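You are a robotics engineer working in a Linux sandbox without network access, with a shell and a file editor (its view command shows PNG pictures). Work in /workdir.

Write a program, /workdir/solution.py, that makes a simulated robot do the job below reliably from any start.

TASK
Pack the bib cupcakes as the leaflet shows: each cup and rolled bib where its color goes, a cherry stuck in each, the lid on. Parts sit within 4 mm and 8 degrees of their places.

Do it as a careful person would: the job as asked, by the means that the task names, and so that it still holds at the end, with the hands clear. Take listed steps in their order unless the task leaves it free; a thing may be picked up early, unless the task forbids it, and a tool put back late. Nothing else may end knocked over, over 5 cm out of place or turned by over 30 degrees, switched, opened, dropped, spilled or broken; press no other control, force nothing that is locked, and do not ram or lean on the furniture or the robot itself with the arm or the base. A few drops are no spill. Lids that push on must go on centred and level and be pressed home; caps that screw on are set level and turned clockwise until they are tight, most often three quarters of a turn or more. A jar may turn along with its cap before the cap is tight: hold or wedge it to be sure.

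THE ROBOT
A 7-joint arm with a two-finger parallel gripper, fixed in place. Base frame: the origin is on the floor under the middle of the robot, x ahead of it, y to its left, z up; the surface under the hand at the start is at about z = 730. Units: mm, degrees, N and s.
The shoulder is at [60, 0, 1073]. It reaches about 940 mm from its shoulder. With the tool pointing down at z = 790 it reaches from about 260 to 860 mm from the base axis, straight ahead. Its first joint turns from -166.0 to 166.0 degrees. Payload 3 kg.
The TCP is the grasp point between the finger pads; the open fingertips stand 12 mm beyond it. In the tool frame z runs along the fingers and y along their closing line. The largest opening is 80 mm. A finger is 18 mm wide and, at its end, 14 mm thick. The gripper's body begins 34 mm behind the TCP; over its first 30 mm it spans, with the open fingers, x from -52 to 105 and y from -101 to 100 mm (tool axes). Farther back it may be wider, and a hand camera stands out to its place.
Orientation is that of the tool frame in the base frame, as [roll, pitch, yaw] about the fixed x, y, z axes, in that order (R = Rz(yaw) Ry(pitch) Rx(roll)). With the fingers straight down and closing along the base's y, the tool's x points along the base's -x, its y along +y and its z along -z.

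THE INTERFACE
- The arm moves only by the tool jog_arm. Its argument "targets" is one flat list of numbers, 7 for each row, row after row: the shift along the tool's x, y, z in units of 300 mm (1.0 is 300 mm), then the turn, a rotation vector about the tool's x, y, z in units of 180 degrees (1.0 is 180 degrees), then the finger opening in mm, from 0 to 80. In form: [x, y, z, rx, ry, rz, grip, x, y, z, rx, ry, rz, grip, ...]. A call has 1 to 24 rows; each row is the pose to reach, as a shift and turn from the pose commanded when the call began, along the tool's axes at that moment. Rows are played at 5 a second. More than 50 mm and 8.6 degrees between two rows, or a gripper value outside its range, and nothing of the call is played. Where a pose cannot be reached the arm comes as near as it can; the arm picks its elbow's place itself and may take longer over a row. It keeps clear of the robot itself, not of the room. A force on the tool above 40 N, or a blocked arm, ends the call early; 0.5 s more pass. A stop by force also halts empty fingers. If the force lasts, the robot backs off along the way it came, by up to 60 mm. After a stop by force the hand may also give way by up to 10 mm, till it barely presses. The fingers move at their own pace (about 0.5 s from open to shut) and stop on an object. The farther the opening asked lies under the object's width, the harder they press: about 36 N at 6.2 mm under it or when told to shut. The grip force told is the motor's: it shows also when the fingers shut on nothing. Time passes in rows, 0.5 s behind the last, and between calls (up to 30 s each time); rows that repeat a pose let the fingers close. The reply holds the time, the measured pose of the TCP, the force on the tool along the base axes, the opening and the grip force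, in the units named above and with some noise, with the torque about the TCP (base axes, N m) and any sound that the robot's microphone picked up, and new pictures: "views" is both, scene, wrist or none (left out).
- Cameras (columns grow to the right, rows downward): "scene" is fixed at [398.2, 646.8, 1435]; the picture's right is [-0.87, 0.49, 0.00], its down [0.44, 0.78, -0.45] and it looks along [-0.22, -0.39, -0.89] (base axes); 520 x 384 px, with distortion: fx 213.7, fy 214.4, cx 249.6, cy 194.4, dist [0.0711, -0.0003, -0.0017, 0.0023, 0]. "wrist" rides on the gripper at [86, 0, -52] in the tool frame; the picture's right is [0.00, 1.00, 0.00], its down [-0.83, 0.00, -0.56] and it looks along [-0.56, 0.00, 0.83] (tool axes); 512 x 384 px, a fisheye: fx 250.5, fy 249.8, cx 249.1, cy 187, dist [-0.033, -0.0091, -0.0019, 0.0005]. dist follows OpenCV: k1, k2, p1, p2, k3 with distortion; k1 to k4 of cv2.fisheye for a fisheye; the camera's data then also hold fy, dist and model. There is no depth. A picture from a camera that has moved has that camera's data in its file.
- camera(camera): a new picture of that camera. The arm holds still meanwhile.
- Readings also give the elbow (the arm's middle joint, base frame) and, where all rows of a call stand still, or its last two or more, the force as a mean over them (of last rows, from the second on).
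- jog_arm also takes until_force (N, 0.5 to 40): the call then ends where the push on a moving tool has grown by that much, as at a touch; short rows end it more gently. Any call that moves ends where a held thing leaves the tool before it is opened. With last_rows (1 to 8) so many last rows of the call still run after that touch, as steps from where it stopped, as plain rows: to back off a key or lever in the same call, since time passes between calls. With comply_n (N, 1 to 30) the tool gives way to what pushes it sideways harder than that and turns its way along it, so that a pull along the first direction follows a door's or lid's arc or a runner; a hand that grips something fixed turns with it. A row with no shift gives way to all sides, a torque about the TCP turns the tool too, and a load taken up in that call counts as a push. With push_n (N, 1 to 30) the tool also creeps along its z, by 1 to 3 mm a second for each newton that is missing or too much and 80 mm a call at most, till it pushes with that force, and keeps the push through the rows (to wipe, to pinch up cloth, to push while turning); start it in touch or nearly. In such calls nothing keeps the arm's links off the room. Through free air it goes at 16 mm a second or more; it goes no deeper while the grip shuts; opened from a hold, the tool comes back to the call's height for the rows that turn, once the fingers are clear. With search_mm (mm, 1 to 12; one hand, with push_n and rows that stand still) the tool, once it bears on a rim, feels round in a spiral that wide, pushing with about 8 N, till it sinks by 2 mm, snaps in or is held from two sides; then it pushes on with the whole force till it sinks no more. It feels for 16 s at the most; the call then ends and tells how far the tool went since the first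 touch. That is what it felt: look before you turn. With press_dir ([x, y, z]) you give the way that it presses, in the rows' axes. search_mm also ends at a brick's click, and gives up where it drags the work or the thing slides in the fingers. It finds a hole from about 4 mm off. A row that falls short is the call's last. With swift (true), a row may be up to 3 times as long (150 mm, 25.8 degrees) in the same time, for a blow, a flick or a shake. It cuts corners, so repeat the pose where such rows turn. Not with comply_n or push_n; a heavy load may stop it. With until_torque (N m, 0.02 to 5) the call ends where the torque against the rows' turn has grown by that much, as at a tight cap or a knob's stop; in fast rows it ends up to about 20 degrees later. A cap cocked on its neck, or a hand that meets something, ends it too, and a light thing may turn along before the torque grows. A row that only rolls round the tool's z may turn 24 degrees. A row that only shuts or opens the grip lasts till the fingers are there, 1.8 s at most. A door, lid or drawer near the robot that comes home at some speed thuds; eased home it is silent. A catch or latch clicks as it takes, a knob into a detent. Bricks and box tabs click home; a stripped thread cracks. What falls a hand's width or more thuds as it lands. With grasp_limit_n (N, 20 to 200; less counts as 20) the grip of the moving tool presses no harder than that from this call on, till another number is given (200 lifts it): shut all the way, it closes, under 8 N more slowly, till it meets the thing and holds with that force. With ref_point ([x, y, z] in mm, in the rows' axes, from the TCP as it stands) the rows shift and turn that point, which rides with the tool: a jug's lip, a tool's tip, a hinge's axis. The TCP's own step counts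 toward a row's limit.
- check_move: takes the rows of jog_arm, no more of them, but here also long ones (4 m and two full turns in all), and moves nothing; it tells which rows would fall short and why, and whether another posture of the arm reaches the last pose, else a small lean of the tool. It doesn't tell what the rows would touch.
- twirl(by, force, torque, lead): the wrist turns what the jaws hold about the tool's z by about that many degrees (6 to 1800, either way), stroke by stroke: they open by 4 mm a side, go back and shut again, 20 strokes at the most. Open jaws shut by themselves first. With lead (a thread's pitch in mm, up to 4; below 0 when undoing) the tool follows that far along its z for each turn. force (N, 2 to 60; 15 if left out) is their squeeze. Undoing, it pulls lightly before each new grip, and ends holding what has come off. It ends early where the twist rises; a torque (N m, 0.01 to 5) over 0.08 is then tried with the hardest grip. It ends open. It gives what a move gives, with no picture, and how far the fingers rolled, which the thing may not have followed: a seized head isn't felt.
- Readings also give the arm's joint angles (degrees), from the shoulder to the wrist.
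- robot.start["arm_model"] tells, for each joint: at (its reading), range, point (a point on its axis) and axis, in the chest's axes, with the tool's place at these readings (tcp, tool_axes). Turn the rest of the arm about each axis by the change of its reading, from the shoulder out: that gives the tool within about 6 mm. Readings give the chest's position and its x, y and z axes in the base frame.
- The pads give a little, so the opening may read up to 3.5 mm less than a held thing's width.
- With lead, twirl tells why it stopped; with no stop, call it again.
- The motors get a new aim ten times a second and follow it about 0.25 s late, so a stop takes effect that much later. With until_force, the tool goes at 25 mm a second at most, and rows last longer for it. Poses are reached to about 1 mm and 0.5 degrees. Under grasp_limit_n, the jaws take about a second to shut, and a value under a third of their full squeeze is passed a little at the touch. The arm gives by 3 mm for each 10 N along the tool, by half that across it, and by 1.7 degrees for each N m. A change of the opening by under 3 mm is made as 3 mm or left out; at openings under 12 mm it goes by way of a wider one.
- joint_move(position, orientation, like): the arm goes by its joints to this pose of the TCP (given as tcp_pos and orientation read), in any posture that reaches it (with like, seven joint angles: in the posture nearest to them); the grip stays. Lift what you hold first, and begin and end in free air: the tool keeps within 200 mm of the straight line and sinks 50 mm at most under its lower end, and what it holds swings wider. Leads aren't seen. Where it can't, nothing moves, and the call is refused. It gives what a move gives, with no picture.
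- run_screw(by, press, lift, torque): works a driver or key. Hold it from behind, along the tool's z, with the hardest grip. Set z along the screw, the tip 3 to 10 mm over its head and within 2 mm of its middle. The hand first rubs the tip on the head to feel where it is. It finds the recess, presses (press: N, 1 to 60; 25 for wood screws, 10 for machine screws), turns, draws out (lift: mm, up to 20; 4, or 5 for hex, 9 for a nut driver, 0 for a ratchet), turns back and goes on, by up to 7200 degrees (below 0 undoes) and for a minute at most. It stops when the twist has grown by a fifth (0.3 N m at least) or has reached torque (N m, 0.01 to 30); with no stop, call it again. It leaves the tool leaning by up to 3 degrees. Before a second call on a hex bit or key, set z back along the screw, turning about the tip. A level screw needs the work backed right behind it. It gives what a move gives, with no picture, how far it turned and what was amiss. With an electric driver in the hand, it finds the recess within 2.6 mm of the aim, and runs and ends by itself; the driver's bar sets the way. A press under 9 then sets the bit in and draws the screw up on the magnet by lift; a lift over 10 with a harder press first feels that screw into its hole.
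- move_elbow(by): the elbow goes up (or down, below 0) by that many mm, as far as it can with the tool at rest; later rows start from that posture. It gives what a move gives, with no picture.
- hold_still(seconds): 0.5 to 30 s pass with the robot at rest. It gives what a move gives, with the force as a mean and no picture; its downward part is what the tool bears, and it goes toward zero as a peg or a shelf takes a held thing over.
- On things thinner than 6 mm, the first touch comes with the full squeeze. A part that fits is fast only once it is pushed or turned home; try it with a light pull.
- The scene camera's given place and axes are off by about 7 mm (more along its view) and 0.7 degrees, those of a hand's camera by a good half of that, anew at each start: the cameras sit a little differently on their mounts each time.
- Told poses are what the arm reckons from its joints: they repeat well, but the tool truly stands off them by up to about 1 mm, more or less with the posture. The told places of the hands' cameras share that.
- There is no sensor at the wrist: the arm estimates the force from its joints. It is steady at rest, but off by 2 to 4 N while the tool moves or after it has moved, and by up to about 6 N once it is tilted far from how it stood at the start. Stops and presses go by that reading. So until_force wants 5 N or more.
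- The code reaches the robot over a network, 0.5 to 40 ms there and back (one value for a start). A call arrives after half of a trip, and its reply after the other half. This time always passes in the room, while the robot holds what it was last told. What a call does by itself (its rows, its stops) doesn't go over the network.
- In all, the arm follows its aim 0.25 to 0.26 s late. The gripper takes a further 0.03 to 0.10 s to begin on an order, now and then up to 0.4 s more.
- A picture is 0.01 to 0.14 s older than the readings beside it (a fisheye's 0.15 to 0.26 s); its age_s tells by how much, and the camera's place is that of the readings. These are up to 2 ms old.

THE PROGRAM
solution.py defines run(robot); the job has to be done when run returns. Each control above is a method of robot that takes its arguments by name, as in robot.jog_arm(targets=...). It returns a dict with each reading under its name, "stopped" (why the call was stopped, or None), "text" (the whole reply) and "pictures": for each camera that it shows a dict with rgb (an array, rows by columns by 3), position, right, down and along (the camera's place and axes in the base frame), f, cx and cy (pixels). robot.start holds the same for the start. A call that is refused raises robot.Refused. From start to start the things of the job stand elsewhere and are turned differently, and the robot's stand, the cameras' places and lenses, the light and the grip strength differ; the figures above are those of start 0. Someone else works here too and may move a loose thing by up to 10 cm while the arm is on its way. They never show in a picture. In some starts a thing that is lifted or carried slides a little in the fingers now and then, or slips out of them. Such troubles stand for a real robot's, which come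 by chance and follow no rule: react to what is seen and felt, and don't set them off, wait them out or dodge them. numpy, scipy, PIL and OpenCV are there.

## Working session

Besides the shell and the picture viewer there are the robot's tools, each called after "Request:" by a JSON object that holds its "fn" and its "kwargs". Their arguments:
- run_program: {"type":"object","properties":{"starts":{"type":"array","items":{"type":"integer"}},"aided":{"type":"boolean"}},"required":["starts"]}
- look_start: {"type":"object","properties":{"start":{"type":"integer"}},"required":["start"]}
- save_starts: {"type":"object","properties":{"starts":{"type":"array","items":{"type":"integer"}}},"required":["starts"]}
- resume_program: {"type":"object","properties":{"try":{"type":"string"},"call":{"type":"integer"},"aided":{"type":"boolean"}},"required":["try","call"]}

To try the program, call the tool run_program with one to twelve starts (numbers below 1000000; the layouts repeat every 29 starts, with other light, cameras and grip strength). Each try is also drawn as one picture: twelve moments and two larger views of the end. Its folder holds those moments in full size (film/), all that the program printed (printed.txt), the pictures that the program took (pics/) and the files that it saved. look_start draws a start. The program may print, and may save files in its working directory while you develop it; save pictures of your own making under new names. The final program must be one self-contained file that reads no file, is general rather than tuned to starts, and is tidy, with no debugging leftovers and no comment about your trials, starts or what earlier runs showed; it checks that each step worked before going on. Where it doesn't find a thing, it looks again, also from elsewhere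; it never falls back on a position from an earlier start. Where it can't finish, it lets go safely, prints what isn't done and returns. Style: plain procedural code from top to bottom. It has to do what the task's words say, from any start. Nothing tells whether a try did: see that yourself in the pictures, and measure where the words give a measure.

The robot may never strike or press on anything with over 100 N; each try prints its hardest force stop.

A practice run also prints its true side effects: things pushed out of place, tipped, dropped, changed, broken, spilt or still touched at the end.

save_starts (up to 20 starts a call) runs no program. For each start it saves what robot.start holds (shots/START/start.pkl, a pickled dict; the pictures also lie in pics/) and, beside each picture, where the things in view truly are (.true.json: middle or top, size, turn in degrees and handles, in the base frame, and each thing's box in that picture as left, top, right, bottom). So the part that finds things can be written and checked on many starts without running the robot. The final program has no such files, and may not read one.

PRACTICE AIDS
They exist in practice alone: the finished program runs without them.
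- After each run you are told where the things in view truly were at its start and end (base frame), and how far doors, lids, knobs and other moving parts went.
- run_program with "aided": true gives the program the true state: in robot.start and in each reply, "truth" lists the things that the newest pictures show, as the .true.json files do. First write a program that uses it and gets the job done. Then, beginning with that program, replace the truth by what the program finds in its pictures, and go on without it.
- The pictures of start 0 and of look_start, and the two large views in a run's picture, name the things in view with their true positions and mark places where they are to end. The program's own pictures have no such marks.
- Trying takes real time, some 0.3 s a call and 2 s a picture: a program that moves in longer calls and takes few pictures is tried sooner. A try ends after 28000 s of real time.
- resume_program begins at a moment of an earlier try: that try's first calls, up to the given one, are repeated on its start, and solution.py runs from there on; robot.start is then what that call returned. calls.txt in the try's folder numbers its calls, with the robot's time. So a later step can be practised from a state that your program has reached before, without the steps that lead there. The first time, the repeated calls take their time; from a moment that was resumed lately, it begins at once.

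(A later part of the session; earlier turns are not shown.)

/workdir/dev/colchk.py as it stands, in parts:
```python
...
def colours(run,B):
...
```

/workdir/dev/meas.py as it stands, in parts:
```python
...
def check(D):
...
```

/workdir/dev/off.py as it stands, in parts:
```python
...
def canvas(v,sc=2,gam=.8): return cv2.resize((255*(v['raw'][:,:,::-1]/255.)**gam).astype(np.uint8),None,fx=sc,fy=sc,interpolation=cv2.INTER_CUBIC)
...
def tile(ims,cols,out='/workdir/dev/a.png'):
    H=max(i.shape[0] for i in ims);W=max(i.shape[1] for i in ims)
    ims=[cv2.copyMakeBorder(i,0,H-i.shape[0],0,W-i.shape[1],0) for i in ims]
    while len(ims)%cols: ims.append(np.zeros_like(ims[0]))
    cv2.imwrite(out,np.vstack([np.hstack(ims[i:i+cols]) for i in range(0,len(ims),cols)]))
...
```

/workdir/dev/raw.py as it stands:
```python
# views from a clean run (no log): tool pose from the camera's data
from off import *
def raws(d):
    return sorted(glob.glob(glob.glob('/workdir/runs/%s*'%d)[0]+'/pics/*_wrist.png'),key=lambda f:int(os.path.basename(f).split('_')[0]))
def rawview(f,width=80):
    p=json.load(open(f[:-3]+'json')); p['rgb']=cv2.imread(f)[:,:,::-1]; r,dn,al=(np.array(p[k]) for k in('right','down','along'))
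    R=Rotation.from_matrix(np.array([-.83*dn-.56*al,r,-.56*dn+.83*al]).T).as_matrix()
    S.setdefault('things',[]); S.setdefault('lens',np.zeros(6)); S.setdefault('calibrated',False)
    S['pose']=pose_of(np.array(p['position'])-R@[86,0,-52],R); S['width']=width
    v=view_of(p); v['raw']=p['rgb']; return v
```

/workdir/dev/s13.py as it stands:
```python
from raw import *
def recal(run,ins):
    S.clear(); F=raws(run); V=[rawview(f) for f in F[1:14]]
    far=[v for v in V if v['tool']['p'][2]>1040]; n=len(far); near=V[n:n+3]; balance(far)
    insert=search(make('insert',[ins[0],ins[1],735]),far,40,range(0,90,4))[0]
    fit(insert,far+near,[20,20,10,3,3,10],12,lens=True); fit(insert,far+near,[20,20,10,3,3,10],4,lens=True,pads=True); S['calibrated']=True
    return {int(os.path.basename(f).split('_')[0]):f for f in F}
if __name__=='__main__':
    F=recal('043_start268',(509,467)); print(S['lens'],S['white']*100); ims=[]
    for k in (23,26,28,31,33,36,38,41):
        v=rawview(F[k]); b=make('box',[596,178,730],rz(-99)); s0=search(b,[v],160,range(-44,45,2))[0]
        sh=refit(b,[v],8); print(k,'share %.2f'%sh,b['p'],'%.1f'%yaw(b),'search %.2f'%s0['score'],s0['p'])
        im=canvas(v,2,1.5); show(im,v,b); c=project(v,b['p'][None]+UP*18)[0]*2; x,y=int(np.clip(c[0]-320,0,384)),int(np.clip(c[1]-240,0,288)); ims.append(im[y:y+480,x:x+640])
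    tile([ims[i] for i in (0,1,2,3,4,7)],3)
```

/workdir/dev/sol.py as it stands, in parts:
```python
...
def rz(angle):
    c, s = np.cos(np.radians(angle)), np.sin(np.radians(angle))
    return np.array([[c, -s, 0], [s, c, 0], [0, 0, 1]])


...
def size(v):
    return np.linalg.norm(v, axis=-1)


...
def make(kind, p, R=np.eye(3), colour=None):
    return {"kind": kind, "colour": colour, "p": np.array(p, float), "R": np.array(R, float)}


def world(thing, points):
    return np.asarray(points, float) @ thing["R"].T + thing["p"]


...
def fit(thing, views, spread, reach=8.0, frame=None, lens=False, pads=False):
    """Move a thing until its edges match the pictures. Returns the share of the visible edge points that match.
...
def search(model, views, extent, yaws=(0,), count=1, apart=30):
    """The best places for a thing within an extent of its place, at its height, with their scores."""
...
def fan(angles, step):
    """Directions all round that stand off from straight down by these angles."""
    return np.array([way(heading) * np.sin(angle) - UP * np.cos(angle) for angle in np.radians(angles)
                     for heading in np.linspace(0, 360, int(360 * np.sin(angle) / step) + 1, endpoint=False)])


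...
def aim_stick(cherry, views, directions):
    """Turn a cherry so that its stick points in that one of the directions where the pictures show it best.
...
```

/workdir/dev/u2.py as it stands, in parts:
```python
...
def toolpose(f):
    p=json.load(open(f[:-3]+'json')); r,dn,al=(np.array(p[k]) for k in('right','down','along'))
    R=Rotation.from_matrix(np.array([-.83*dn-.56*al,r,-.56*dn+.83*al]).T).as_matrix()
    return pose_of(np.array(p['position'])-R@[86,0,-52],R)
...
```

Request:
{"fn": "run_program", "kwargs": {"starts": [328,329,330,331,332,333,334,335,336,337,338,339]}}

```text
start 328: the program ran to its end; ended at 686 s after 334 calls; force stops 0; side effects: none; picture: runs/053_start328/film.png
truly, at the start (base frame, mm): cupcake box middle [402.0, 569.0, 748.0], turned 67.0 degrees; card insert middle [130.0, 644.0, 757.0], turned 128.0 degrees; clear lid middle [286.0, 803.0, 783.0], turned -44.0 degrees; baking cup middle [675.0, 271.0, 754.0], turned -4.0 degrees; rolled bib middle [663.0, 380.0, 763.0], turned -45.0 degrees; felt cherry pick middle [661.0, 500.0, 757.0], turned -45.0 degrees; baking cup middle [589.0, 189.0, 754.0], turned -45.0 degrees; rolled bib middle [538.0, 373.0, 763.0], turned 25.0 degrees; felt cherry pick middle [457.0, 331.0, 741.0], turned 133.0 degrees; baking cup middle [597.0, 314.0, 754.0], turned -45.0 degrees; rolled bib middle [530.0, 247.0, 763.0], turned 95.0 degrees; felt cherry pick middle [743.0, 418.0, 757.0], turned -45.0 degrees; baking cup middle [605.0, 439.0, 754.0], turned -45.0 degrees; rolled bib middle [745.0, 320.0, 763.0], turned 118.0 degrees; felt cherry pick middle [784.0, 376.0, 757.0], turned -45.0 degrees; bib tray middle [626.0, 343.0, 739.0], turned -45.0 degrees
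truly, at the end (base frame, mm): cupcake box middle [402.0, 569.0, 748.0], turned 67.0 degrees; card insert middle [402.0, 569.0, 758.0], turned 67.0 degrees; clear lid middle [402.0, 570.0, 800.0], turned -23.0 degrees; baking cup middle [454.0, 591.0, 753.0], turned -28.0 degrees; rolled bib middle [349.0, 546.0, 765.0], turned -53.0 degrees; felt cherry pick middle [422.0, 515.0, 791.0], turned -39.0 degrees; baking cup middle [423.0, 517.0, 753.0], turned -25.0 degrees; rolled bib middle [380.0, 622.0, 765.0], turned 19.0 degrees; felt cherry pick middle [380.0, 623.0, 791.0], turned -155.0 degrees; baking cup middle [380.0, 622.0, 753.0], turned -21.0 degrees; rolled bib middle [423.0, 516.0, 765.0], turned 87.0 degrees; felt cherry pick middle [454.0, 590.0, 791.0], turned -36.0 degrees; baking cup middle [349.0, 547.0, 753.0], turned -68.0 degrees; rolled bib middle [454.0, 590.0, 765.0], turned 125.0 degrees; felt cherry pick middle [350.0, 546.0, 791.0], turned -23.0 degrees; lid tray middle [221.0, 735.0, 736.0], turned -44.0 degrees
The box is packed.

start 329: the program ran to its end; ended at 913 s after 430 calls; force stops 0; side effects: none; picture: runs/053_start329/film.png
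truly, at the start (base frame, mm): cupcake box middle [307.0, 570.0, 748.0], turned 149.0 degrees; card insert middle [66.0, 679.0, 759.0], turned -41.0 degrees; clear lid middle [193.0, 824.0, 783.0], turned -41.0 degrees; baking cup middle [401.0, 306.0, 754.0], turned -45.0 degrees; rolled bib middle [593.0, 380.0, 763.0], turned -45.0 degrees; felt cherry pick middle [647.0, 399.0, 741.0], turned 70.0 degrees; baking cup middle [518.0, 189.0, 754.0], turned -45.0 degrees; rolled bib middle [467.0, 373.0, 763.0], turned 25.0 degrees; felt cherry pick middle [612.0, 316.0, 741.0], turned 117.0 degrees; baking cup middle [526.0, 314.0, 754.0], turned -45.0 degrees; rolled bib middle [460.0, 247.0, 763.0], turned 95.0 degrees; felt cherry pick middle [652.0, 333.0, 741.0], turned -130.0 degrees; baking cup middle [534.0, 439.0, 754.0], turned -45.0 degrees; rolled bib middle [585.0, 255.0, 763.0], turned 165.0 degrees; felt cherry pick middle [674.0, 306.0, 741.0], turned 108.0 degrees; bib tray middle [555.0, 343.0, 739.0], turned -45.0 degrees
truly, at the end (base frame, mm): cupcake box middle [308.0, 570.0, 748.0], turned 149.0 degrees; card insert middle [308.0, 571.0, 758.0], turned -31.0 degrees; clear lid middle [308.0, 570.0, 800.0], turned -31.0 degrees; baking cup middle [323.0, 515.0, 753.0], turned -50.0 degrees; rolled bib middle [322.0, 515.0, 765.0], turned -46.0 degrees; felt cherry pick middle [322.0, 514.0, 791.0], turned -167.0 degrees; baking cup middle [253.0, 557.0, 753.0], turned -46.0 degrees; rolled bib middle [252.0, 557.0, 765.0], turned 22.0 degrees; felt cherry pick middle [363.0, 585.0, 791.0], turned -152.0 degrees; baking cup middle [364.0, 584.0, 753.0], turned -63.0 degrees; rolled bib middle [363.0, 584.0, 765.0], turned 95.0 degrees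; felt cherry pick middle [292.0, 626.0, 791.0], turned -136.0 degrees; baking cup middle [294.0, 627.0, 753.0], turned -87.0 degrees; rolled bib middle [293.0, 626.0, 765.0], turned 163.0 degrees; felt cherry pick middle [252.0, 558.0, 791.0], turned 62.0 degrees; lid tray middle [131.0, 754.0, 736.0], turned -41.0 degrees
Trouble: the grip on the white cup failed.
Trouble: the cherry is not where it was.
The box is packed.

start 330: the program ran to its end; ended at 718 s after 340 calls; force stops 0; side effects: none; picture: runs/053_start330/film.png
truly, at the start (base frame, mm): cupcake box middle [625.0, 108.0, 748.0], turned -71.0 degrees; card insert middle [518.0, 361.0, 759.0], turned -94.0 degrees; clear lid middle [711.0, 348.0, 783.0], turned -94.0 degrees; baking cup middle [500.0, -117.0, 754.0], turned -90.0 degrees; rolled bib middle [669.0, -185.0, 763.0], turned -83.0 degrees; felt cherry pick middle [770.0, -114.0, 757.0], turned -90.0 degrees; baking cup middle [500.0, -283.0, 754.0], turned -90.0 degrees; rolled bib middle [594.0, -117.0, 763.0], turned -20.0 degrees; felt cherry pick middle [770.0, -172.0, 757.0], turned -90.0 degrees; baking cup middle [594.0, -200.0, 754.0], turned -90.0 degrees; rolled bib middle [500.0, -200.0, 763.0], turned 50.0 degrees; baking cup middle [688.0, -117.0, 754.0], turned -90.0 degrees; rolled bib middle [690.0, -289.0, 763.0], turned 23.0 degrees; felt cherry pick middle [580.0, -293.0, 741.0], turned -60.0 degrees; bib tray middle [635.0, -200.0, 739.0], turned -90.0 degrees
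truly, at the end (base frame, mm): cupcake box middle [625.0, 108.0, 748.0], turned -71.0 degrees; card insert middle [625.0, 107.0, 758.0], turned -71.0 degrees; clear lid middle [626.0, 108.0, 800.0], turned -71.0 degrees; baking cup middle [650.0, 159.0, 753.0], turned 6.0 degrees; rolled bib middle [651.0, 160.0, 765.0], turned -78.0 degrees; felt cherry pick middle [599.0, 56.0, 791.0], turned -85.0 degrees; baking cup middle [678.0, 83.0, 753.0], turned -115.0 degrees; rolled bib middle [677.0, 83.0, 765.0], turned -17.0 degrees; felt cherry pick middle [573.0, 133.0, 791.0], turned -86.0 degrees; baking cup middle [574.0, 133.0, 753.0], turned -86.0 degrees; rolled bib middle [574.0, 134.0, 765.0], turned 54.0 degrees; felt cherry pick middle [651.0, 159.0, 791.0], turned 179.0 degrees; baking cup middle [601.0, 56.0, 753.0], turned -86.0 degrees; rolled bib middle [600.0, 56.0, 765.0], turned 16.0 degrees; felt cherry pick middle [677.0, 83.0, 791.0], turned 84.0 degrees; lid tray middle [617.0, 354.0, 736.0], turned -94.0 degrees
Trouble: the arm stopped: stopped in row 14: the held thing left the tool; the commanded pose is now the measured one.
The box is packed.

start 331: the program ran to its end; ended at 702 s after 337 calls; force stops 0; side effects: none; picture: runs/053_start331/film.png
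truly, at the start (base frame, mm): cupcake box middle [378.0, 548.0, 748.0], turned -46.0 degrees; card insert middle [128.0, 693.0, 759.0], turned -47.0 degrees; clear lid middle [269.0, 826.0, 783.0], turned -47.0 degrees; baking cup middle [445.0, 301.0, 754.0], turned -25.0 degrees; rolled bib middle [663.0, 380.0, 763.0], turned -45.0 degrees; felt cherry pick middle [661.0, 500.0, 757.0], turned -45.0 degrees; baking cup middle [589.0, 189.0, 754.0], turned -45.0 degrees; rolled bib middle [538.0, 373.0, 763.0], turned 25.0 degrees; felt cherry pick middle [702.0, 458.0, 757.0], turned -45.0 degrees; baking cup middle [610.0, 327.0, 754.0], turned -156.0 degrees; rolled bib middle [530.0, 247.0, 763.0], turned 95.0 degrees; felt cherry pick middle [718.0, 338.0, 741.0], turned -79.0 degrees; baking cup middle [591.0, 448.0, 754.0], turned -104.0 degrees; rolled bib middle [680.0, 271.0, 763.0], turned -20.0 degrees; felt cherry pick middle [748.0, 373.0, 741.0], turned 173.0 degrees; bib tray middle [626.0, 343.0, 739.0], turned -45.0 degrees
truly, at the end (base frame, mm): cupcake box middle [378.0, 548.0, 748.0], turned -45.0 degrees; card insert middle [378.0, 548.0, 758.0], turned -45.0 degrees; clear lid middle [379.0, 548.0, 800.0], turned 45.0 degrees; baking cup middle [379.0, 491.0, 753.0], turned -26.0 degrees; rolled bib middle [379.0, 606.0, 765.0], turned -45.0 degrees; felt cherry pick middle [321.0, 549.0, 791.0], turned -45.0 degrees; baking cup middle [321.0, 549.0, 753.0], turned -44.0 degrees; rolled bib middle [437.0, 548.0, 765.0], turned 30.0 degrees; felt cherry pick middle [377.0, 490.0, 791.0], turned -44.0 degrees; baking cup middle [437.0, 548.0, 753.0], turned 170.0 degrees; rolled bib middle [321.0, 550.0, 765.0], turned 93.0 degrees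; felt cherry pick middle [379.0, 607.0, 791.0], turned -108.0 degrees; baking cup middle [379.0, 606.0, 753.0], turned -28.0 degrees; rolled bib middle [378.0, 491.0, 765.0], turned -18.0 degrees; felt cherry pick middle [436.0, 549.0, 791.0], turned -135.0 degrees; lid tray middle [200.0, 761.0, 736.0], turned -47.0 degrees
The box is packed.

start 332: the program ran to its end; ended at 727 s after 346 calls; force stops 0; side effects: none; picture: runs/053_start332/film.png
truly, at the start (base frame, mm): cupcake box middle [484.0, 450.0, 748.0], turned -95.0 degrees; card insert middle [181.0, 518.0, 757.0], turned 142.0 degrees; clear lid middle [332.0, 699.0, 783.0], turned -45.0 degrees; baking cup middle [790.0, 210.0, 754.0], turned -49.0 degrees; rolled bib middle [512.0, 203.0, 763.0], turned -137.0 degrees; felt cherry pick middle [712.0, 371.0, 757.0], turned -46.0 degrees; baking cup middle [636.0, 35.0, 754.0], turned 156.0 degrees; rolled bib middle [597.0, 269.0, 763.0], turned -93.0 degrees; felt cherry pick middle [746.0, 275.0, 741.0], turned -67.0 degrees; baking cup middle [645.0, 187.0, 754.0], turned -46.0 degrees; rolled bib middle [557.0, 109.0, 763.0], turned 25.0 degrees; felt cherry pick middle [793.0, 288.0, 757.0], turned -46.0 degrees; baking cup middle [686.0, 318.0, 754.0], turned 46.0 degrees; rolled bib middle [730.0, 153.0, 763.0], turned 155.0 degrees; felt cherry pick middle [669.0, 253.0, 741.0], turned -13.0 degrees
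truly, at the end (base frame, mm): cupcake box middle [485.0, 450.0, 748.0], turned -94.0 degrees; card insert middle [485.0, 450.0, 758.0], turned 85.0 degrees; clear lid middle [485.0, 450.0, 800.0], turned -5.0 degrees; baking cup middle [528.0, 487.0, 753.0], turned -36.0 degrees; rolled bib middle [528.0, 487.0, 765.0], turned -141.0 degrees; felt cherry pick middle [441.0, 413.0, 791.0], turned -50.0 degrees; baking cup middle [448.0, 495.0, 753.0], turned -118.0 degrees; rolled bib middle [523.0, 407.0, 765.0], turned -95.0 degrees; felt cherry pick middle [523.0, 406.0, 791.0], turned -169.0 degrees; baking cup middle [522.0, 406.0, 753.0], turned 84.0 degrees; rolled bib middle [447.0, 496.0, 765.0], turned 24.0 degrees; felt cherry pick middle [446.0, 495.0, 791.0], turned -50.0 degrees; baking cup middle [440.0, 413.0, 753.0], turned 133.0 degrees; rolled bib middle [441.0, 414.0, 765.0], turned 149.0 degrees; felt cherry pick middle [527.0, 487.0, 791.0], turned -158.0 degrees; lid tray middle [265.0, 633.0, 736.0], turned -45.0 degrees
The box is packed.

start 333: the program ran to its end; ended at 823 s after 397 calls; force stops 0; side effects: none; picture: runs/053_start333/film.png
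truly, at the start (base frame, mm): cupcake box middle [364.0, 362.0, 748.0], turned -19.0 degrees; card insert middle [121.0, 555.0, 759.0], turned -50.0 degrees; clear lid middle [268.0, 679.0, 783.0], turned -50.0 degrees; baking cup middle [465.0, 165.0, 754.0], turned -44.0 degrees; rolled bib middle [628.0, 231.0, 763.0], turned -137.0 degrees; felt cherry pick middle [653.0, 360.0, 757.0], turned -45.0 degrees; baking cup middle [584.0, 49.0, 754.0], turned -44.0 degrees; rolled bib middle [531.0, 232.0, 763.0], turned 26.0 degrees; felt cherry pick middle [725.0, 247.0, 741.0], turned -77.0 degrees; baking cup middle [590.0, 174.0, 754.0], turned -44.0 degrees; rolled bib middle [525.0, 107.0, 763.0], turned 96.0 degrees; felt cherry pick middle [721.0, 164.0, 741.0], turned 101.0 degrees; baking cup middle [579.0, 300.0, 754.0], turned -58.0 degrees; rolled bib middle [645.0, 102.0, 763.0], turned 175.0 degrees; felt cherry pick middle [667.0, 295.0, 741.0], turned -171.0 degrees; lid tray middle [196.0, 619.0, 736.0], turned -50.0 degrees
truly, at the end (base frame, mm): cupcake box middle [364.0, 362.0, 748.0], turned -18.0 degrees; card insert middle [364.0, 362.0, 758.0], turned -19.0 degrees; clear lid middle [364.0, 362.0, 800.0], turned -18.0 degrees; baking cup middle [338.0, 413.0, 753.0], turned 160.0 degrees; rolled bib middle [337.0, 414.0, 765.0], turned -137.0 degrees; felt cherry pick middle [312.0, 335.0, 791.0], turned -52.0 degrees; baking cup middle [415.0, 387.0, 753.0], turned 161.0 degrees; rolled bib middle [414.0, 387.0, 765.0], turned 23.0 degrees; felt cherry pick middle [389.0, 310.0, 791.0], turned 178.0 degrees; baking cup middle [313.0, 337.0, 753.0], turned 30.0 degrees; rolled bib middle [312.0, 336.0, 765.0], turned 93.0 degrees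; felt cherry pick middle [337.0, 415.0, 791.0], turned -122.0 degrees; baking cup middle [389.0, 311.0, 753.0], turned -34.0 degrees; rolled bib middle [389.0, 311.0, 765.0], turned 170.0 degrees; felt cherry pick middle [414.0, 388.0, 791.0], turned 178.0 degrees; bib cupcake leaflet middle [603.0, 646.0, 863.0], turned -46.0 degrees
Trouble: the grip on the white cup failed.
The box is packed.

start 334: the program ran to its end; ended at 691 s after 326 calls; force stops 0; side effects: none; picture: runs/053_start334/film.png
truly, at the start (base frame, mm): cupcake box middle [403.0, 481.0, 748.0], turned 102.0 degrees; card insert middle [132.0, 603.0, 759.0], turned -39.0 degrees; clear lid middle [254.0, 752.0, 783.0], turned -39.0 degrees; baking cup middle [469.0, 157.0, 754.0], turned -45.0 degrees; rolled bib middle [643.0, 224.0, 763.0], turned -146.0 degrees; felt cherry pick middle [666.0, 282.0, 741.0], turned -6.0 degrees; baking cup middle [586.0, 39.0, 754.0], turned -45.0 degrees; rolled bib middle [513.0, 209.0, 763.0], turned 130.0 degrees; felt cherry pick middle [700.0, 308.0, 757.0], turned -45.0 degrees; baking cup middle [594.0, 164.0, 754.0], turned -45.0 degrees; rolled bib middle [543.0, 103.0, 763.0], turned 163.0 degrees; felt cherry pick middle [697.0, 159.0, 741.0], turned 23.0 degrees; baking cup middle [613.0, 311.0, 754.0], turned -62.0 degrees; rolled bib middle [653.0, 105.0, 763.0], turned 165.0 degrees; felt cherry pick middle [782.0, 226.0, 757.0], turned -45.0 degrees
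truly, at the end (base frame, mm): cupcake box middle [403.0, 481.0, 748.0], turned 102.0 degrees; card insert middle [403.0, 481.0, 758.0], turned -78.0 degrees; clear lid middle [403.0, 482.0, 800.0], turned -78.0 degrees; baking cup middle [372.0, 433.0, 753.0], turned -50.0 degrees; rolled bib middle [371.0, 432.0, 765.0], turned -149.0 degrees; felt cherry pick middle [370.0, 433.0, 791.0], turned -155.0 degrees; baking cup middle [356.0, 512.0, 753.0], turned -49.0 degrees; rolled bib middle [355.0, 511.0, 765.0], turned 127.0 degrees; felt cherry pick middle [433.0, 528.0, 791.0], turned -49.0 degrees; baking cup middle [450.0, 450.0, 753.0], turned 27.0 degrees; rolled bib middle [450.0, 450.0, 765.0], turned 161.0 degrees; felt cherry pick middle [356.0, 512.0, 791.0], turned -33.0 degrees; baking cup middle [434.0, 529.0, 753.0], turned -12.0 degrees; rolled bib middle [433.0, 529.0, 765.0], turned 166.0 degrees; felt cherry pick middle [450.0, 449.0, 791.0], turned -50.0 degrees; bib cupcake leaflet middle [649.0, 620.0, 863.0], turned -44.0 degrees
The box is packed.

start 335: the program ran to its end; ended at 735 s after 347 calls; force stops 0; side effects: none; picture: runs/053_start335/film.png
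truly, at the start (base frame, mm): cupcake box middle [374.0, 527.0, 748.0], turned 163.0 degrees; card insert middle [107.0, 708.0, 759.0], turned -52.0 degrees; clear lid middle [259.0, 828.0, 783.0], turned -52.0 degrees; baking cup middle [503.0, 262.0, 754.0], turned -44.0 degrees; rolled bib middle [693.0, 326.0, 763.0], turned 129.0 degrees; felt cherry pick middle [687.0, 460.0, 757.0], turned -44.0 degrees; baking cup middle [623.0, 148.0, 754.0], turned -44.0 degrees; rolled bib middle [568.0, 330.0, 763.0], turned 26.0 degrees; felt cherry pick middle [755.0, 297.0, 741.0], turned 76.0 degrees; baking cup middle [628.0, 273.0, 754.0], turned -44.0 degrees; rolled bib middle [563.0, 205.0, 763.0], turned 96.0 degrees; felt cherry pick middle [780.0, 331.0, 741.0], turned -88.0 degrees; baking cup middle [663.0, 404.0, 754.0], turned 125.0 degrees; rolled bib middle [688.0, 216.0, 763.0], turned 166.0 degrees; felt cherry pick middle [740.0, 243.0, 741.0], turned -153.0 degrees; bib tray middle [656.0, 303.0, 739.0], turned -44.0 degrees
truly, at the end (base frame, mm): cupcake box middle [376.0, 527.0, 748.0], turned 164.0 degrees; card insert middle [376.0, 528.0, 758.0], turned -16.0 degrees; clear lid middle [376.0, 527.0, 800.0], turned -16.0 degrees; baking cup middle [348.0, 579.0, 753.0], turned 60.0 degrees; rolled bib middle [403.0, 477.0, 765.0], turned 130.0 degrees; felt cherry pick middle [425.0, 556.0, 791.0], turned -46.0 degrees; baking cup middle [427.0, 556.0, 753.0], turned -60.0 degrees; rolled bib middle [325.0, 500.0, 765.0], turned 25.0 degrees; felt cherry pick middle [403.0, 478.0, 791.0], turned -167.0 degrees; baking cup middle [326.0, 500.0, 753.0], turned -15.0 degrees; rolled bib middle [426.0, 557.0, 765.0], turned 98.0 degrees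; felt cherry pick middle [325.0, 501.0, 791.0], turned 178.0 degrees; baking cup middle [404.0, 478.0, 753.0], turned 137.0 degrees; rolled bib middle [348.0, 579.0, 765.0], turned 164.0 degrees; felt cherry pick middle [348.0, 580.0, 791.0], turned -120.0 degrees; lid tray middle [186.0, 770.0, 736.0], turned -52.0 degrees
The box is packed.

start 336: the program ran to its end; ended at 842 s after 391 calls; force stops 0; side effects: none; picture: runs/053_start336/film.png
truly, at the start (base frame, mm): cupcake box middle [417.0, 574.0, 748.0], turned 99.0 degrees; card insert middle [135.0, 633.0, 757.0], turned 145.0 degrees; clear lid middle [286.0, 805.0, 783.0], turned -45.0 degrees; baking cup middle [461.0, 309.0, 754.0], turned -45.0 degrees; rolled bib middle [653.0, 383.0, 763.0], turned -45.0 degrees; felt cherry pick middle [650.0, 502.0, 757.0], turned -45.0 degrees; baking cup middle [579.0, 192.0, 754.0], turned -45.0 degrees; rolled bib middle [528.0, 376.0, 763.0], turned 25.0 degrees; felt cherry pick middle [703.0, 429.0, 741.0], turned -61.0 degrees; baking cup middle [586.0, 317.0, 754.0], turned -45.0 degrees; rolled bib middle [517.0, 239.0, 763.0], turned 12.0 degrees; felt cherry pick middle [716.0, 310.0, 741.0], turned -95.0 degrees; baking cup middle [606.0, 461.0, 754.0], turned -132.0 degrees; rolled bib middle [645.0, 258.0, 763.0], turned 165.0 degrees; felt cherry pick middle [744.0, 350.0, 741.0], turned -99.0 degrees
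truly, at the end (base frame, mm): cupcake box middle [417.0, 575.0, 748.0], turned 99.0 degrees; card insert middle [417.0, 575.0, 758.0], turned 99.0 degrees; clear lid middle [417.0, 574.0, 800.0], turned -81.0 degrees; baking cup middle [451.0, 621.0, 753.0], turned -6.0 degrees; rolled bib middle [383.0, 529.0, 765.0], turned -54.0 degrees; felt cherry pick middle [461.0, 540.0, 791.0], turned -51.0 degrees; baking cup middle [462.0, 540.0, 753.0], turned 22.0 degrees; rolled bib middle [369.0, 609.0, 765.0], turned 24.0 degrees; felt cherry pick middle [370.0, 608.0, 791.0], turned -10.0 degrees; baking cup middle [370.0, 609.0, 753.0], turned -38.0 degrees; rolled bib middle [462.0, 539.0, 765.0], turned 4.0 degrees; felt cherry pick middle [451.0, 620.0, 791.0], turned -125.0 degrees; baking cup middle [383.0, 528.0, 753.0], turned -135.0 degrees; rolled bib middle [450.0, 621.0, 765.0], turned 157.0 degrees; felt cherry pick middle [383.0, 530.0, 791.0], turned -127.0 degrees; bib tray middle [615.0, 346.0, 739.0], turned -45.0 degrees
Trouble: the white cup is not where it was.
Trouble: the arm stopped: stopped in row 8: the held thing left the tool; the commanded pose is now the measured one.
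The box is packed.

start 337: the program ran to its end; ended at 709 s after 357 calls; force stops 0; side effects: none; picture: runs/053_start337/film.png
truly, at the start (base frame, mm): cupcake box middle [404.0, 549.0, 748.0], turned 71.0 degrees; card insert middle [78.0, 724.0, 757.0], turned -126.0 degrees; clear lid middle [292.0, 793.0, 783.0], turned -46.0 degrees; baking cup middle [472.0, 306.0, 754.0], turned -45.0 degrees; rolled bib middle [698.0, 384.0, 763.0], turned 3.0 degrees; felt cherry pick middle [661.0, 500.0, 757.0], turned -45.0 degrees; baking cup middle [589.0, 189.0, 754.0], turned -45.0 degrees; rolled bib middle [538.0, 373.0, 763.0], turned 25.0 degrees; felt cherry pick middle [702.0, 458.0, 757.0], turned -45.0 degrees; baking cup middle [597.0, 314.0, 754.0], turned -45.0 degrees; rolled bib middle [530.0, 247.0, 763.0], turned 95.0 degrees; felt cherry pick middle [743.0, 418.0, 757.0], turned -45.0 degrees; baking cup middle [605.0, 439.0, 754.0], turned -45.0 degrees; rolled bib middle [687.0, 255.0, 763.0], turned 47.0 degrees
truly, at the end (base frame, mm): cupcake box middle [405.0, 549.0, 748.0], turned 72.0 degrees; card insert middle [405.0, 550.0, 758.0], turned -108.0 degrees; clear lid middle [405.0, 549.0, 800.0], turned -18.0 degrees; baking cup middle [457.0, 576.0, 753.0], turned -138.0 degrees; rolled bib middle [353.0, 523.0, 765.0], turned -2.0 degrees; felt cherry pick middle [456.0, 575.0, 791.0], turned -45.0 degrees; baking cup middle [431.0, 498.0, 753.0], turned -3.0 degrees; rolled bib middle [379.0, 601.0, 765.0], turned 20.0 degrees; felt cherry pick middle [431.0, 497.0, 791.0], turned -44.0 degrees; baking cup middle [380.0, 602.0, 753.0], turned -70.0 degrees; rolled bib middle [431.0, 498.0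, 765.0], turned 99.0 degrees; felt cherry pick middle [353.0, 523.0, 791.0], turned -45.0 degrees; baking cup middle [353.0, 524.0, 753.0], turned -137.0 degrees; rolled bib middle [456.0, 576.0, 765.0], turned 23.0 degrees; felt cherry pick middle [379.0, 601.0, 791.0], turned -124.0 degrees; lid tray middle [224.0, 727.0, 736.0], turned -46.0 degrees
Trouble: the arm stopped: stopped in row 7: the held thing left the tool; the commanded pose is now the measured one.
The box is packed.

start 338: the program ran to its end; ended at 651 s after 324 calls; force stops 0; side effects: none; picture: runs/053_start338/film.png
truly, at the start (base frame, mm): cupcake box middle [712.0, 94.0, 748.0], turned -169.0 degrees; card insert middle [568.0, 388.0, 759.0], turned -91.0 degrees; clear lid middle [761.0, 384.0, 783.0], turned -91.0 degrees; baking cup middle [525.0, -95.0, 754.0], turned -129.0 degrees; rolled bib middle [730.0, -196.0, 763.0], turned -90.0 degrees; felt cherry pick middle [813.0, -110.0, 757.0], turned -90.0 degrees; baking cup middle [542.0, -278.0, 754.0], turned -90.0 degrees; rolled bib middle [719.0, -290.0, 763.0], turned -55.0 degrees; felt cherry pick middle [813.0, -168.0, 757.0], turned -90.0 degrees; baking cup middle [643.0, -157.0, 754.0], turned -73.0 degrees; rolled bib middle [516.0, -209.0, 763.0], turned -178.0 degrees; felt cherry pick middle [573.0, -215.0, 741.0], turned 49.0 degrees; baking cup middle [730.0, -113.0, 754.0], turned -90.0 degrees; rolled bib middle [636.0, -279.0, 763.0], turned 120.0 degrees; felt cherry pick middle [812.0, -284.0, 757.0], turned -90.0 degrees
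truly, at the end (base frame, mm): cupcake box middle [713.0, 93.0, 748.0], turned -169.0 degrees; card insert middle [713.0, 93.0, 758.0], turned -169.0 degrees; clear lid middle [713.0, 93.0, 800.0], turned -79.0 degrees; baking cup middle [666.0, 126.0, 753.0], turned -118.0 degrees; rolled bib middle [760.0, 60.0, 765.0], turned -90.0 degrees; felt cherry pick middle [666.0, 126.0, 791.0], turned -92.0 degrees; baking cup middle [746.0, 141.0, 753.0], turned -3.0 degrees; rolled bib middle [681.0, 45.0, 765.0], turned -56.0 degrees; baking cup middle [681.0, 45.0, 753.0], turned -62.0 degrees; rolled bib middle [745.0, 141.0, 765.0], turned 179.0 degrees; felt cherry pick middle [681.0, 44.0, 791.0], turned 147.0 degrees; baking cup middle [761.0, 61.0, 753.0], turned -94.0 degrees; rolled bib middle [666.0, 127.0, 765.0], turned 117.0 degrees; felt cherry pick middle [760.0, 60.0, 791.0], turned -93.0 degrees; bib tray middle [677.0, -196.0, 739.0], turned -90.0 degrees; lid tray middle [667.0, 386.0, 736.0], turned -91.0 degrees
The box is packed.

start 339: the program ran to its end; ended at 683 s after 324 calls; force stops 0; side effects: none; picture: runs/053_start339/film.png
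truly, at the start (base frame, mm): cupcake box middle [407.0, 495.0, 748.0], turned -34.0 degrees; card insert middle [140.0, 605.0, 759.0], turned -51.0 degrees; clear lid middle [290.0, 726.0, 783.0], turned -51.0 degrees; baking cup middle [446.0, 255.0, 754.0], turned -50.0 degrees; rolled bib middle [716.0, 250.0, 763.0], turned 137.0 degrees; felt cherry pick middle [599.0, 421.0, 744.0], turned 26.0 degrees; baking cup middle [554.0, 129.0, 754.0], turned -50.0 degrees; rolled bib middle [496.0, 328.0, 763.0], turned -108.0 degrees; felt cherry pick middle [672.0, 362.0, 741.0], turned 30.0 degrees; baking cup middle [535.0, 265.0, 754.0], turned -140.0 degrees; rolled bib middle [500.0, 192.0, 763.0], turned 90.0 degrees; felt cherry pick middle [726.0, 345.0, 757.0], turned -50.0 degrees; baking cup middle [612.0, 331.0, 754.0], turned -77.0 degrees; rolled bib middle [639.0, 225.0, 763.0], turned -89.0 degrees; felt cherry pick middle [763.0, 301.0, 757.0], turned -50.0 degrees; lid tray middle [217.0, 667.0, 736.0], turned -51.0 degrees
truly, at the end (base frame, mm): cupcake box middle [407.0, 495.0, 748.0], turned -34.0 degrees; card insert middle [407.0, 495.0, 758.0], turned -34.0 degrees; clear lid middle [406.0, 495.0, 800.0], turned -34.0 degrees; baking cup middle [396.0, 551.0, 753.0], turned 36.0 degrees; rolled bib middle [395.0, 552.0, 765.0], turned 133.0 degrees; felt cherry pick middle [394.0, 553.0, 791.0], turned -80.0 degrees; baking cup middle [463.0, 506.0, 753.0], turned -84.0 degrees; rolled bib middle [462.0, 505.0, 765.0], turned -118.0 degrees; felt cherry pick middle [461.0, 505.0, 791.0], turned -171.0 degrees; baking cup middle [351.0, 484.0, 753.0], turned -141.0 degrees; rolled bib middle [350.0, 483.0, 765.0], turned 85.0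 degrees; felt cherry pick middle [350.0, 483.0, 791.0], turned -54.0 degrees; baking cup middle [418.0, 440.0, 753.0], turned -53.0 degrees; rolled bib middle [419.0, 440.0, 765.0], turned -89.0 degrees; felt cherry pick middle [418.0, 439.0, 791.0], turned -54.0 degrees; lid tray middle [217.0, 667.0, 736.0], turned -51.0 degrees
The box is packed.
```

```bash
cd /workdir; cmp solution.py dev/clean_v5.py && echo same; cd dev; cat > m53.py <<'E'
from meas import check
D={
328:((402,569,67),(402,569,67),(402,570,-23),(454,591,423,517,380,622,349,547),(349,546,380,622,423,516,454,590),(422,515,380,623,454,590,350,546)),
329:((308,570,149),(308,571,-31),(308,570,-31),(323,515,253,557,364,584,294,627),(322,515,252,557,363,584,293,626),(322,514,363,585,292,626,252,558)),
330:((625,108,-71),(625,107,-71),(626,108,-71),(650,159,678,83,574,133,601,56),(651,160,677,83,574,134,600,56),(599,56,573,133,651,159,677,83)),
331:((378,548,-45),(378,548,-45),(379,548,45),(379,491,321,549,437,548,379,606),(379,606,437,548,321,550,378,491),(321,549,377,490,379,607,436,549)),
332:((485,450,-94),(485,450,85),(485,450,-5),(528,487,448,495,522,406,440,413),(528,487,523,407,447,496,441,414),(441,413,523,406,446,495,527,487)),
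333:((364,362,-18),(364,362,-19),(364,362,-18),(338,413,415,387,313,337,389,311),(337,414,414,387,312,336,389,311),(312,335,389,310,337,415,414,388)),
334:((403,481,102),(403,481,-78),(403,482,-78),(372,433,356,512,450,450,434,529),(371,432,355,511,450,450,433,529),(370,433,433,528,356,512,450,449)),
335:((376,527,164),(376,528,-16),(376,527,-16),(348,579,427,556,326,500,404,478),(403,477,325,500,426,557,348,579),(425,556,403,478,325,501,348,580)),
336:((417,575,99),(417,575,99),(417,574,-81),(451,621,462,540,370,609,383,528),(383,529,369,609,462,539,450,621),(461,540,370,608,451,620,383,530)),
337:((405,549,72),(405,550,-108),(405,549,-18),(457,576,431,498,380,602,353,524),(353,523,379,601,431,498,456,576),(456,575,431,497,353,523,379,601)),
338:((713,93,-169),(713,93,-169),(713,93,-79),(666,126,746,141,681,45,761,61),(760,60,681,45,745,141,666,127),(666,126,681,44,760,60)),
339:((407,495,-34),(407,495,-34),(406,495,-34),(396,551,463,506,351,484,418,440),(395,552,462,505,350,483,419,440),(394,553,461,505,350,483,418,439)),
}
check(D)
from colchk import *
colours('053',{k:v[0] for k,v in D.items()})
ims=[cv2.imread(raws('053_start%d'%n)[-1]) for n in D]
tile(ims,4)
E
python m53.py; cat colchk.py
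```

```text
same
328 insert 0.0/0 deg lid 1.0/0 deg cups 1.2(4) bibs 1.5(4) cherries 1.9(4)
329 insert 1.0/0 deg lid 0.0/0 deg cups 1.4(4) bibs 1.2(4) cherries 2.2(4)
330 insert 1.0/0 deg lid 1.0/0 deg cups 1.5(4) bibs 1.0(4) cherries 1.0(4)
331 insert 0.0/0 deg lid 1.0/0 deg cups 1.7(4) bibs 2.0(4) cherries 2.0(4)
332 insert 0.0/1 deg lid 0.0/1 deg cups 1.9(4) bibs 2.8(4) cherries 2.3(4)
333 insert 0.0/1 deg lid 0.0/0 deg cups 1.0(4) bibs 1.4(4) cherries 2.2(4)
334 insert 0.0/0 deg lid 1.0/0 deg cups 1.1(4) bibs 1.3(4) cherries 1.8(4)
335 insert 1.0/0 deg lid 0.0/0 deg cups 1.9(4) bibs 2.2(4) cherries 2.9(4)
336 insert 0.0/0 deg lid 1.0/0 deg cups 1.9(4) bibs 2.7(4) cherries 2.7(4)
337 insert 1.0/0 deg lid 0.0/0 deg cups 2.2(4) bibs 1.0(4) cherries 1.0(4)
338 insert 0.0/0 deg lid 0.0/0 deg cups 1.1(4) bibs 2.0(4) cherries 1.5(3)
339 insert 0.0/0 deg lid 1.0/0 deg cups 1.2(4) bibs 1.6(4) cherries 2.7(4)
328 {'bibs': ['green', 'blue', 'pink', 'yellow'], 'cups': ['brown', 'white', 'white', 'brown']} OK
329 {'bibs': ['green', 'blue', 'pink', 'yellow'], 'cups': ['brown', 'white', 'white', 'brown']} OK
330 {'bibs': ['green', 'blue', 'pink', 'yellow'], 'cups': ['brown', 'white', 'white', 'brown']} OK
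331 {'bibs': ['green', 'blue', 'pink', 'yellow'], 'cups': ['brown', 'white', 'white', 'brown']} OK
332 {'bibs': ['green', 'blue', 'pink', 'yellow'], 'cups': ['brown', 'white', 'white', 'brown']} OK
333 {'bibs': ['green', 'blue', 'pink', 'yellow'], 'cups': ['brown', 'white', 'white', 'brown']} OK
334 {'bibs': ['green', 'blue', 'pink', 'yellow'], 'cups': ['brown', 'white', 'white', 'brown']} OK
335 {'bibs': ['green', 'blue', 'pink', 'yellow'], 'cups': ['brown', 'white', 'white', 'brown']} OK
336 {'bibs': ['green', 'blue', 'pink', 'yellow'], 'cups': ['brown', 'white', 'white', 'brown']} OK
337 {'bibs': ['green', 'blue', 'pink', 'yellow'], 'cups': ['brown', 'white', 'white', 'brown']} OK
338 {'bibs': ['green', 'blue', 'pink', 'yellow'], 'cups': ['brown', 'white', 'white', 'brown']} OK
339 {'bibs': ['green', 'blue', 'pink', 'yellow'], 'cups': ['brown', 'white', 'white', 'brown']} OK
# colours at the four places of the box (true box pose), in the last pictures of a run without the lid
from raw import *
def colours(run,B):
    for n,box in B.items():
        S.clear(); F=raws('%s_start%d'%(run,n)); V=[rawview(f) for f in F[:8]]
        balance([v for v in V if v['tool']['p'][2]>1040]); b=make('box',[box[0],box[1],730],rz(box[2]))
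        res={}
        for f in F[::-1]:
            v=rawview(f)
            if size(v['p'][:2]-b['p'][:2])>130 or v['p'][2]>1000: continue
            for key,z,r,names in (('bibs',52,15,('green','blue','pink','yellow')),('cups',8,9,('brown','white'))):
                out=[]
                for place,cup,bib in PLAN:
                    P=world(b,np.array([[*place,z if key=='bibs' else 40]])+ring(0,r,1,None,24)[0])
                    s={c:sample(shade(v,c)*v['open'],project(v,P)).mean() for c in names}
                    c=max(s,key=s.get); out.append(c if s[c]>.5 else None)
                if all(out): res.setdefault(key,out)
            if len(res)==2: break
        print(n,res,'OK' if res=={'bibs':[p[2] for p in PLAN],'cups':[p[1] for p in PLAN]} else 'CHECK')
if __name__=='__main__':
    colours('042',{256:(370,615,-173),257:(484,500,-157),258:(373,534,53),259:(481,522,-138),260:(485,597,-135),261:(386,505,91),262:(446,438,128),263:(376,544,170),264:(332,527,40),265:(344,576,-106),266:(367,552,107),267:(282,507,133)})
```

View /workdir/dev/a.png

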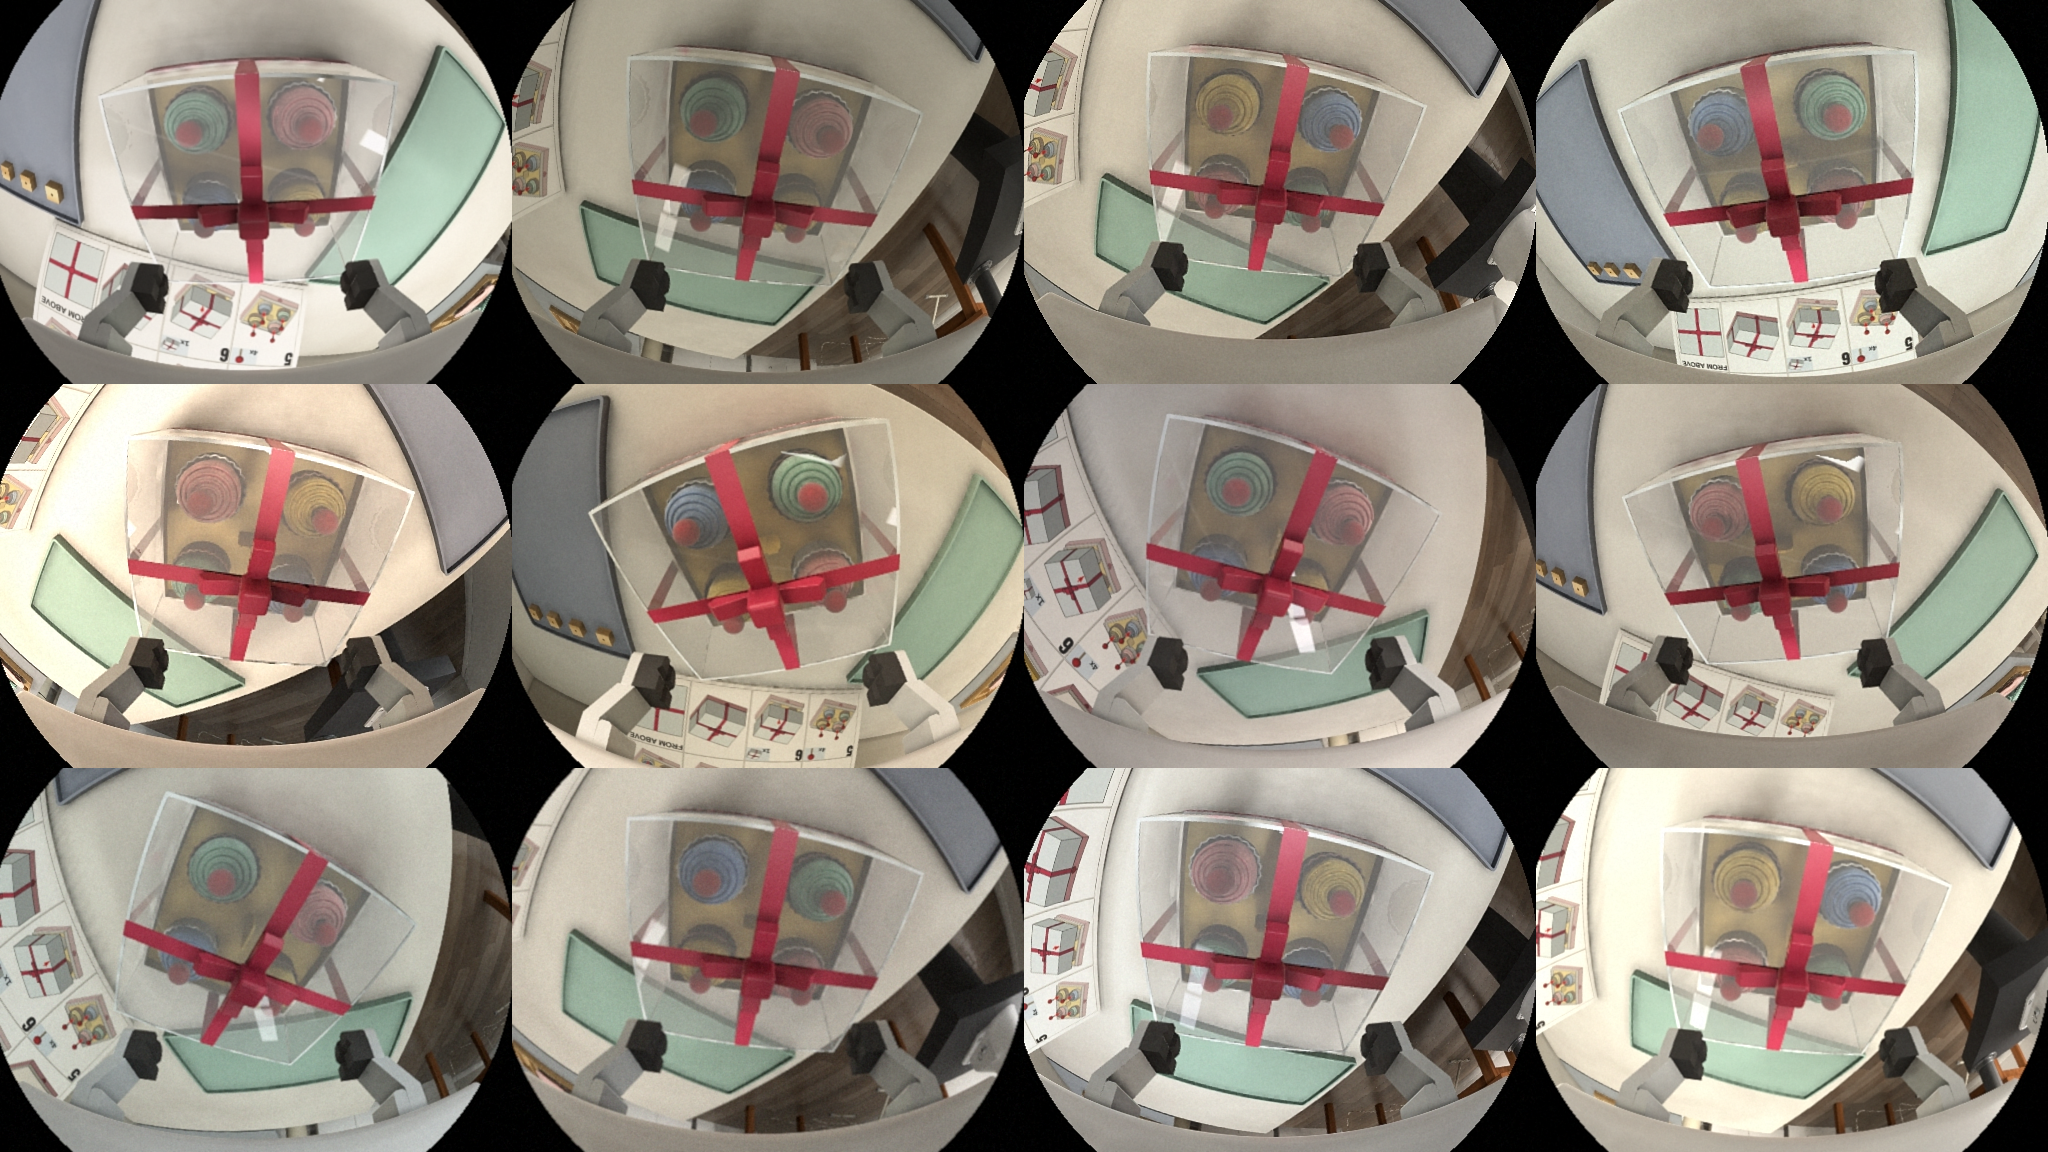

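```bash
cd /workdir/dev; cat > w6.py <<'E'
from s13 import *
from u2 import toolpose
F=raws('053_start338'); recal('053_start338',(568,388))
pick=[f for f in F if size(toolpose(f)[:2]-[745,141])<8 and abs(toolpose(f)[2]-878)<7][-2:]
V=[rawview(f) for f in pick]; print([os.path.basename(f) for f in pick])
c=max((search(make('cherry',[745,141,803.7+z],colour='red'),V,20)[0] for z in range(-12,13,3)),key=lambda e:e['score']); fit(c,V,[4,4,4,.01,.01,.01],4)
print(c['p'],'slot',world(make('box',[713,93,730],rz(-169)),[-40.5,-40.5,73.7]),'stick mark %.2f'%aim_stick(c,V,fan(range(36,111,4),4)))
tile([canvas(v,1,1.) for v in V],2)
E
python w6.py
```

```text
['250_wrist.png', '252_wrist.png']
[744.47 138.4  803.5 ] slot [745.03 140.48 803.7 ] stick mark 0.11
```

View /workdir/dev/a.png

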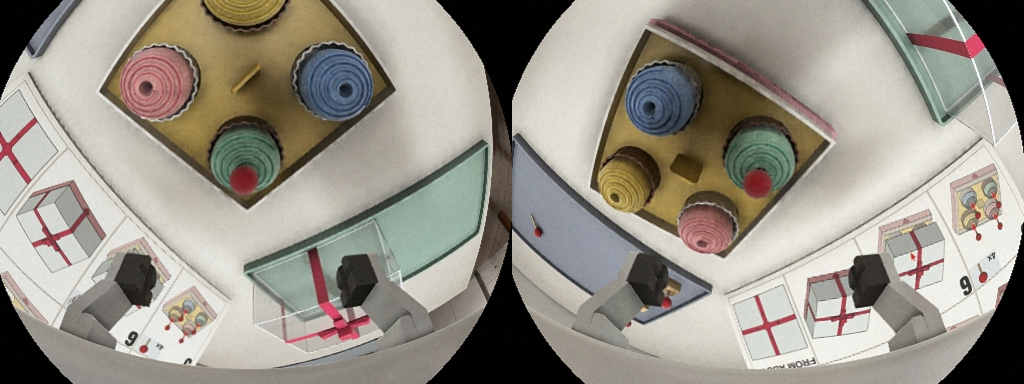

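```bash
cd /workdir; cmp solution.py dev/clean_v5.py && echo same
```

```text
same
```

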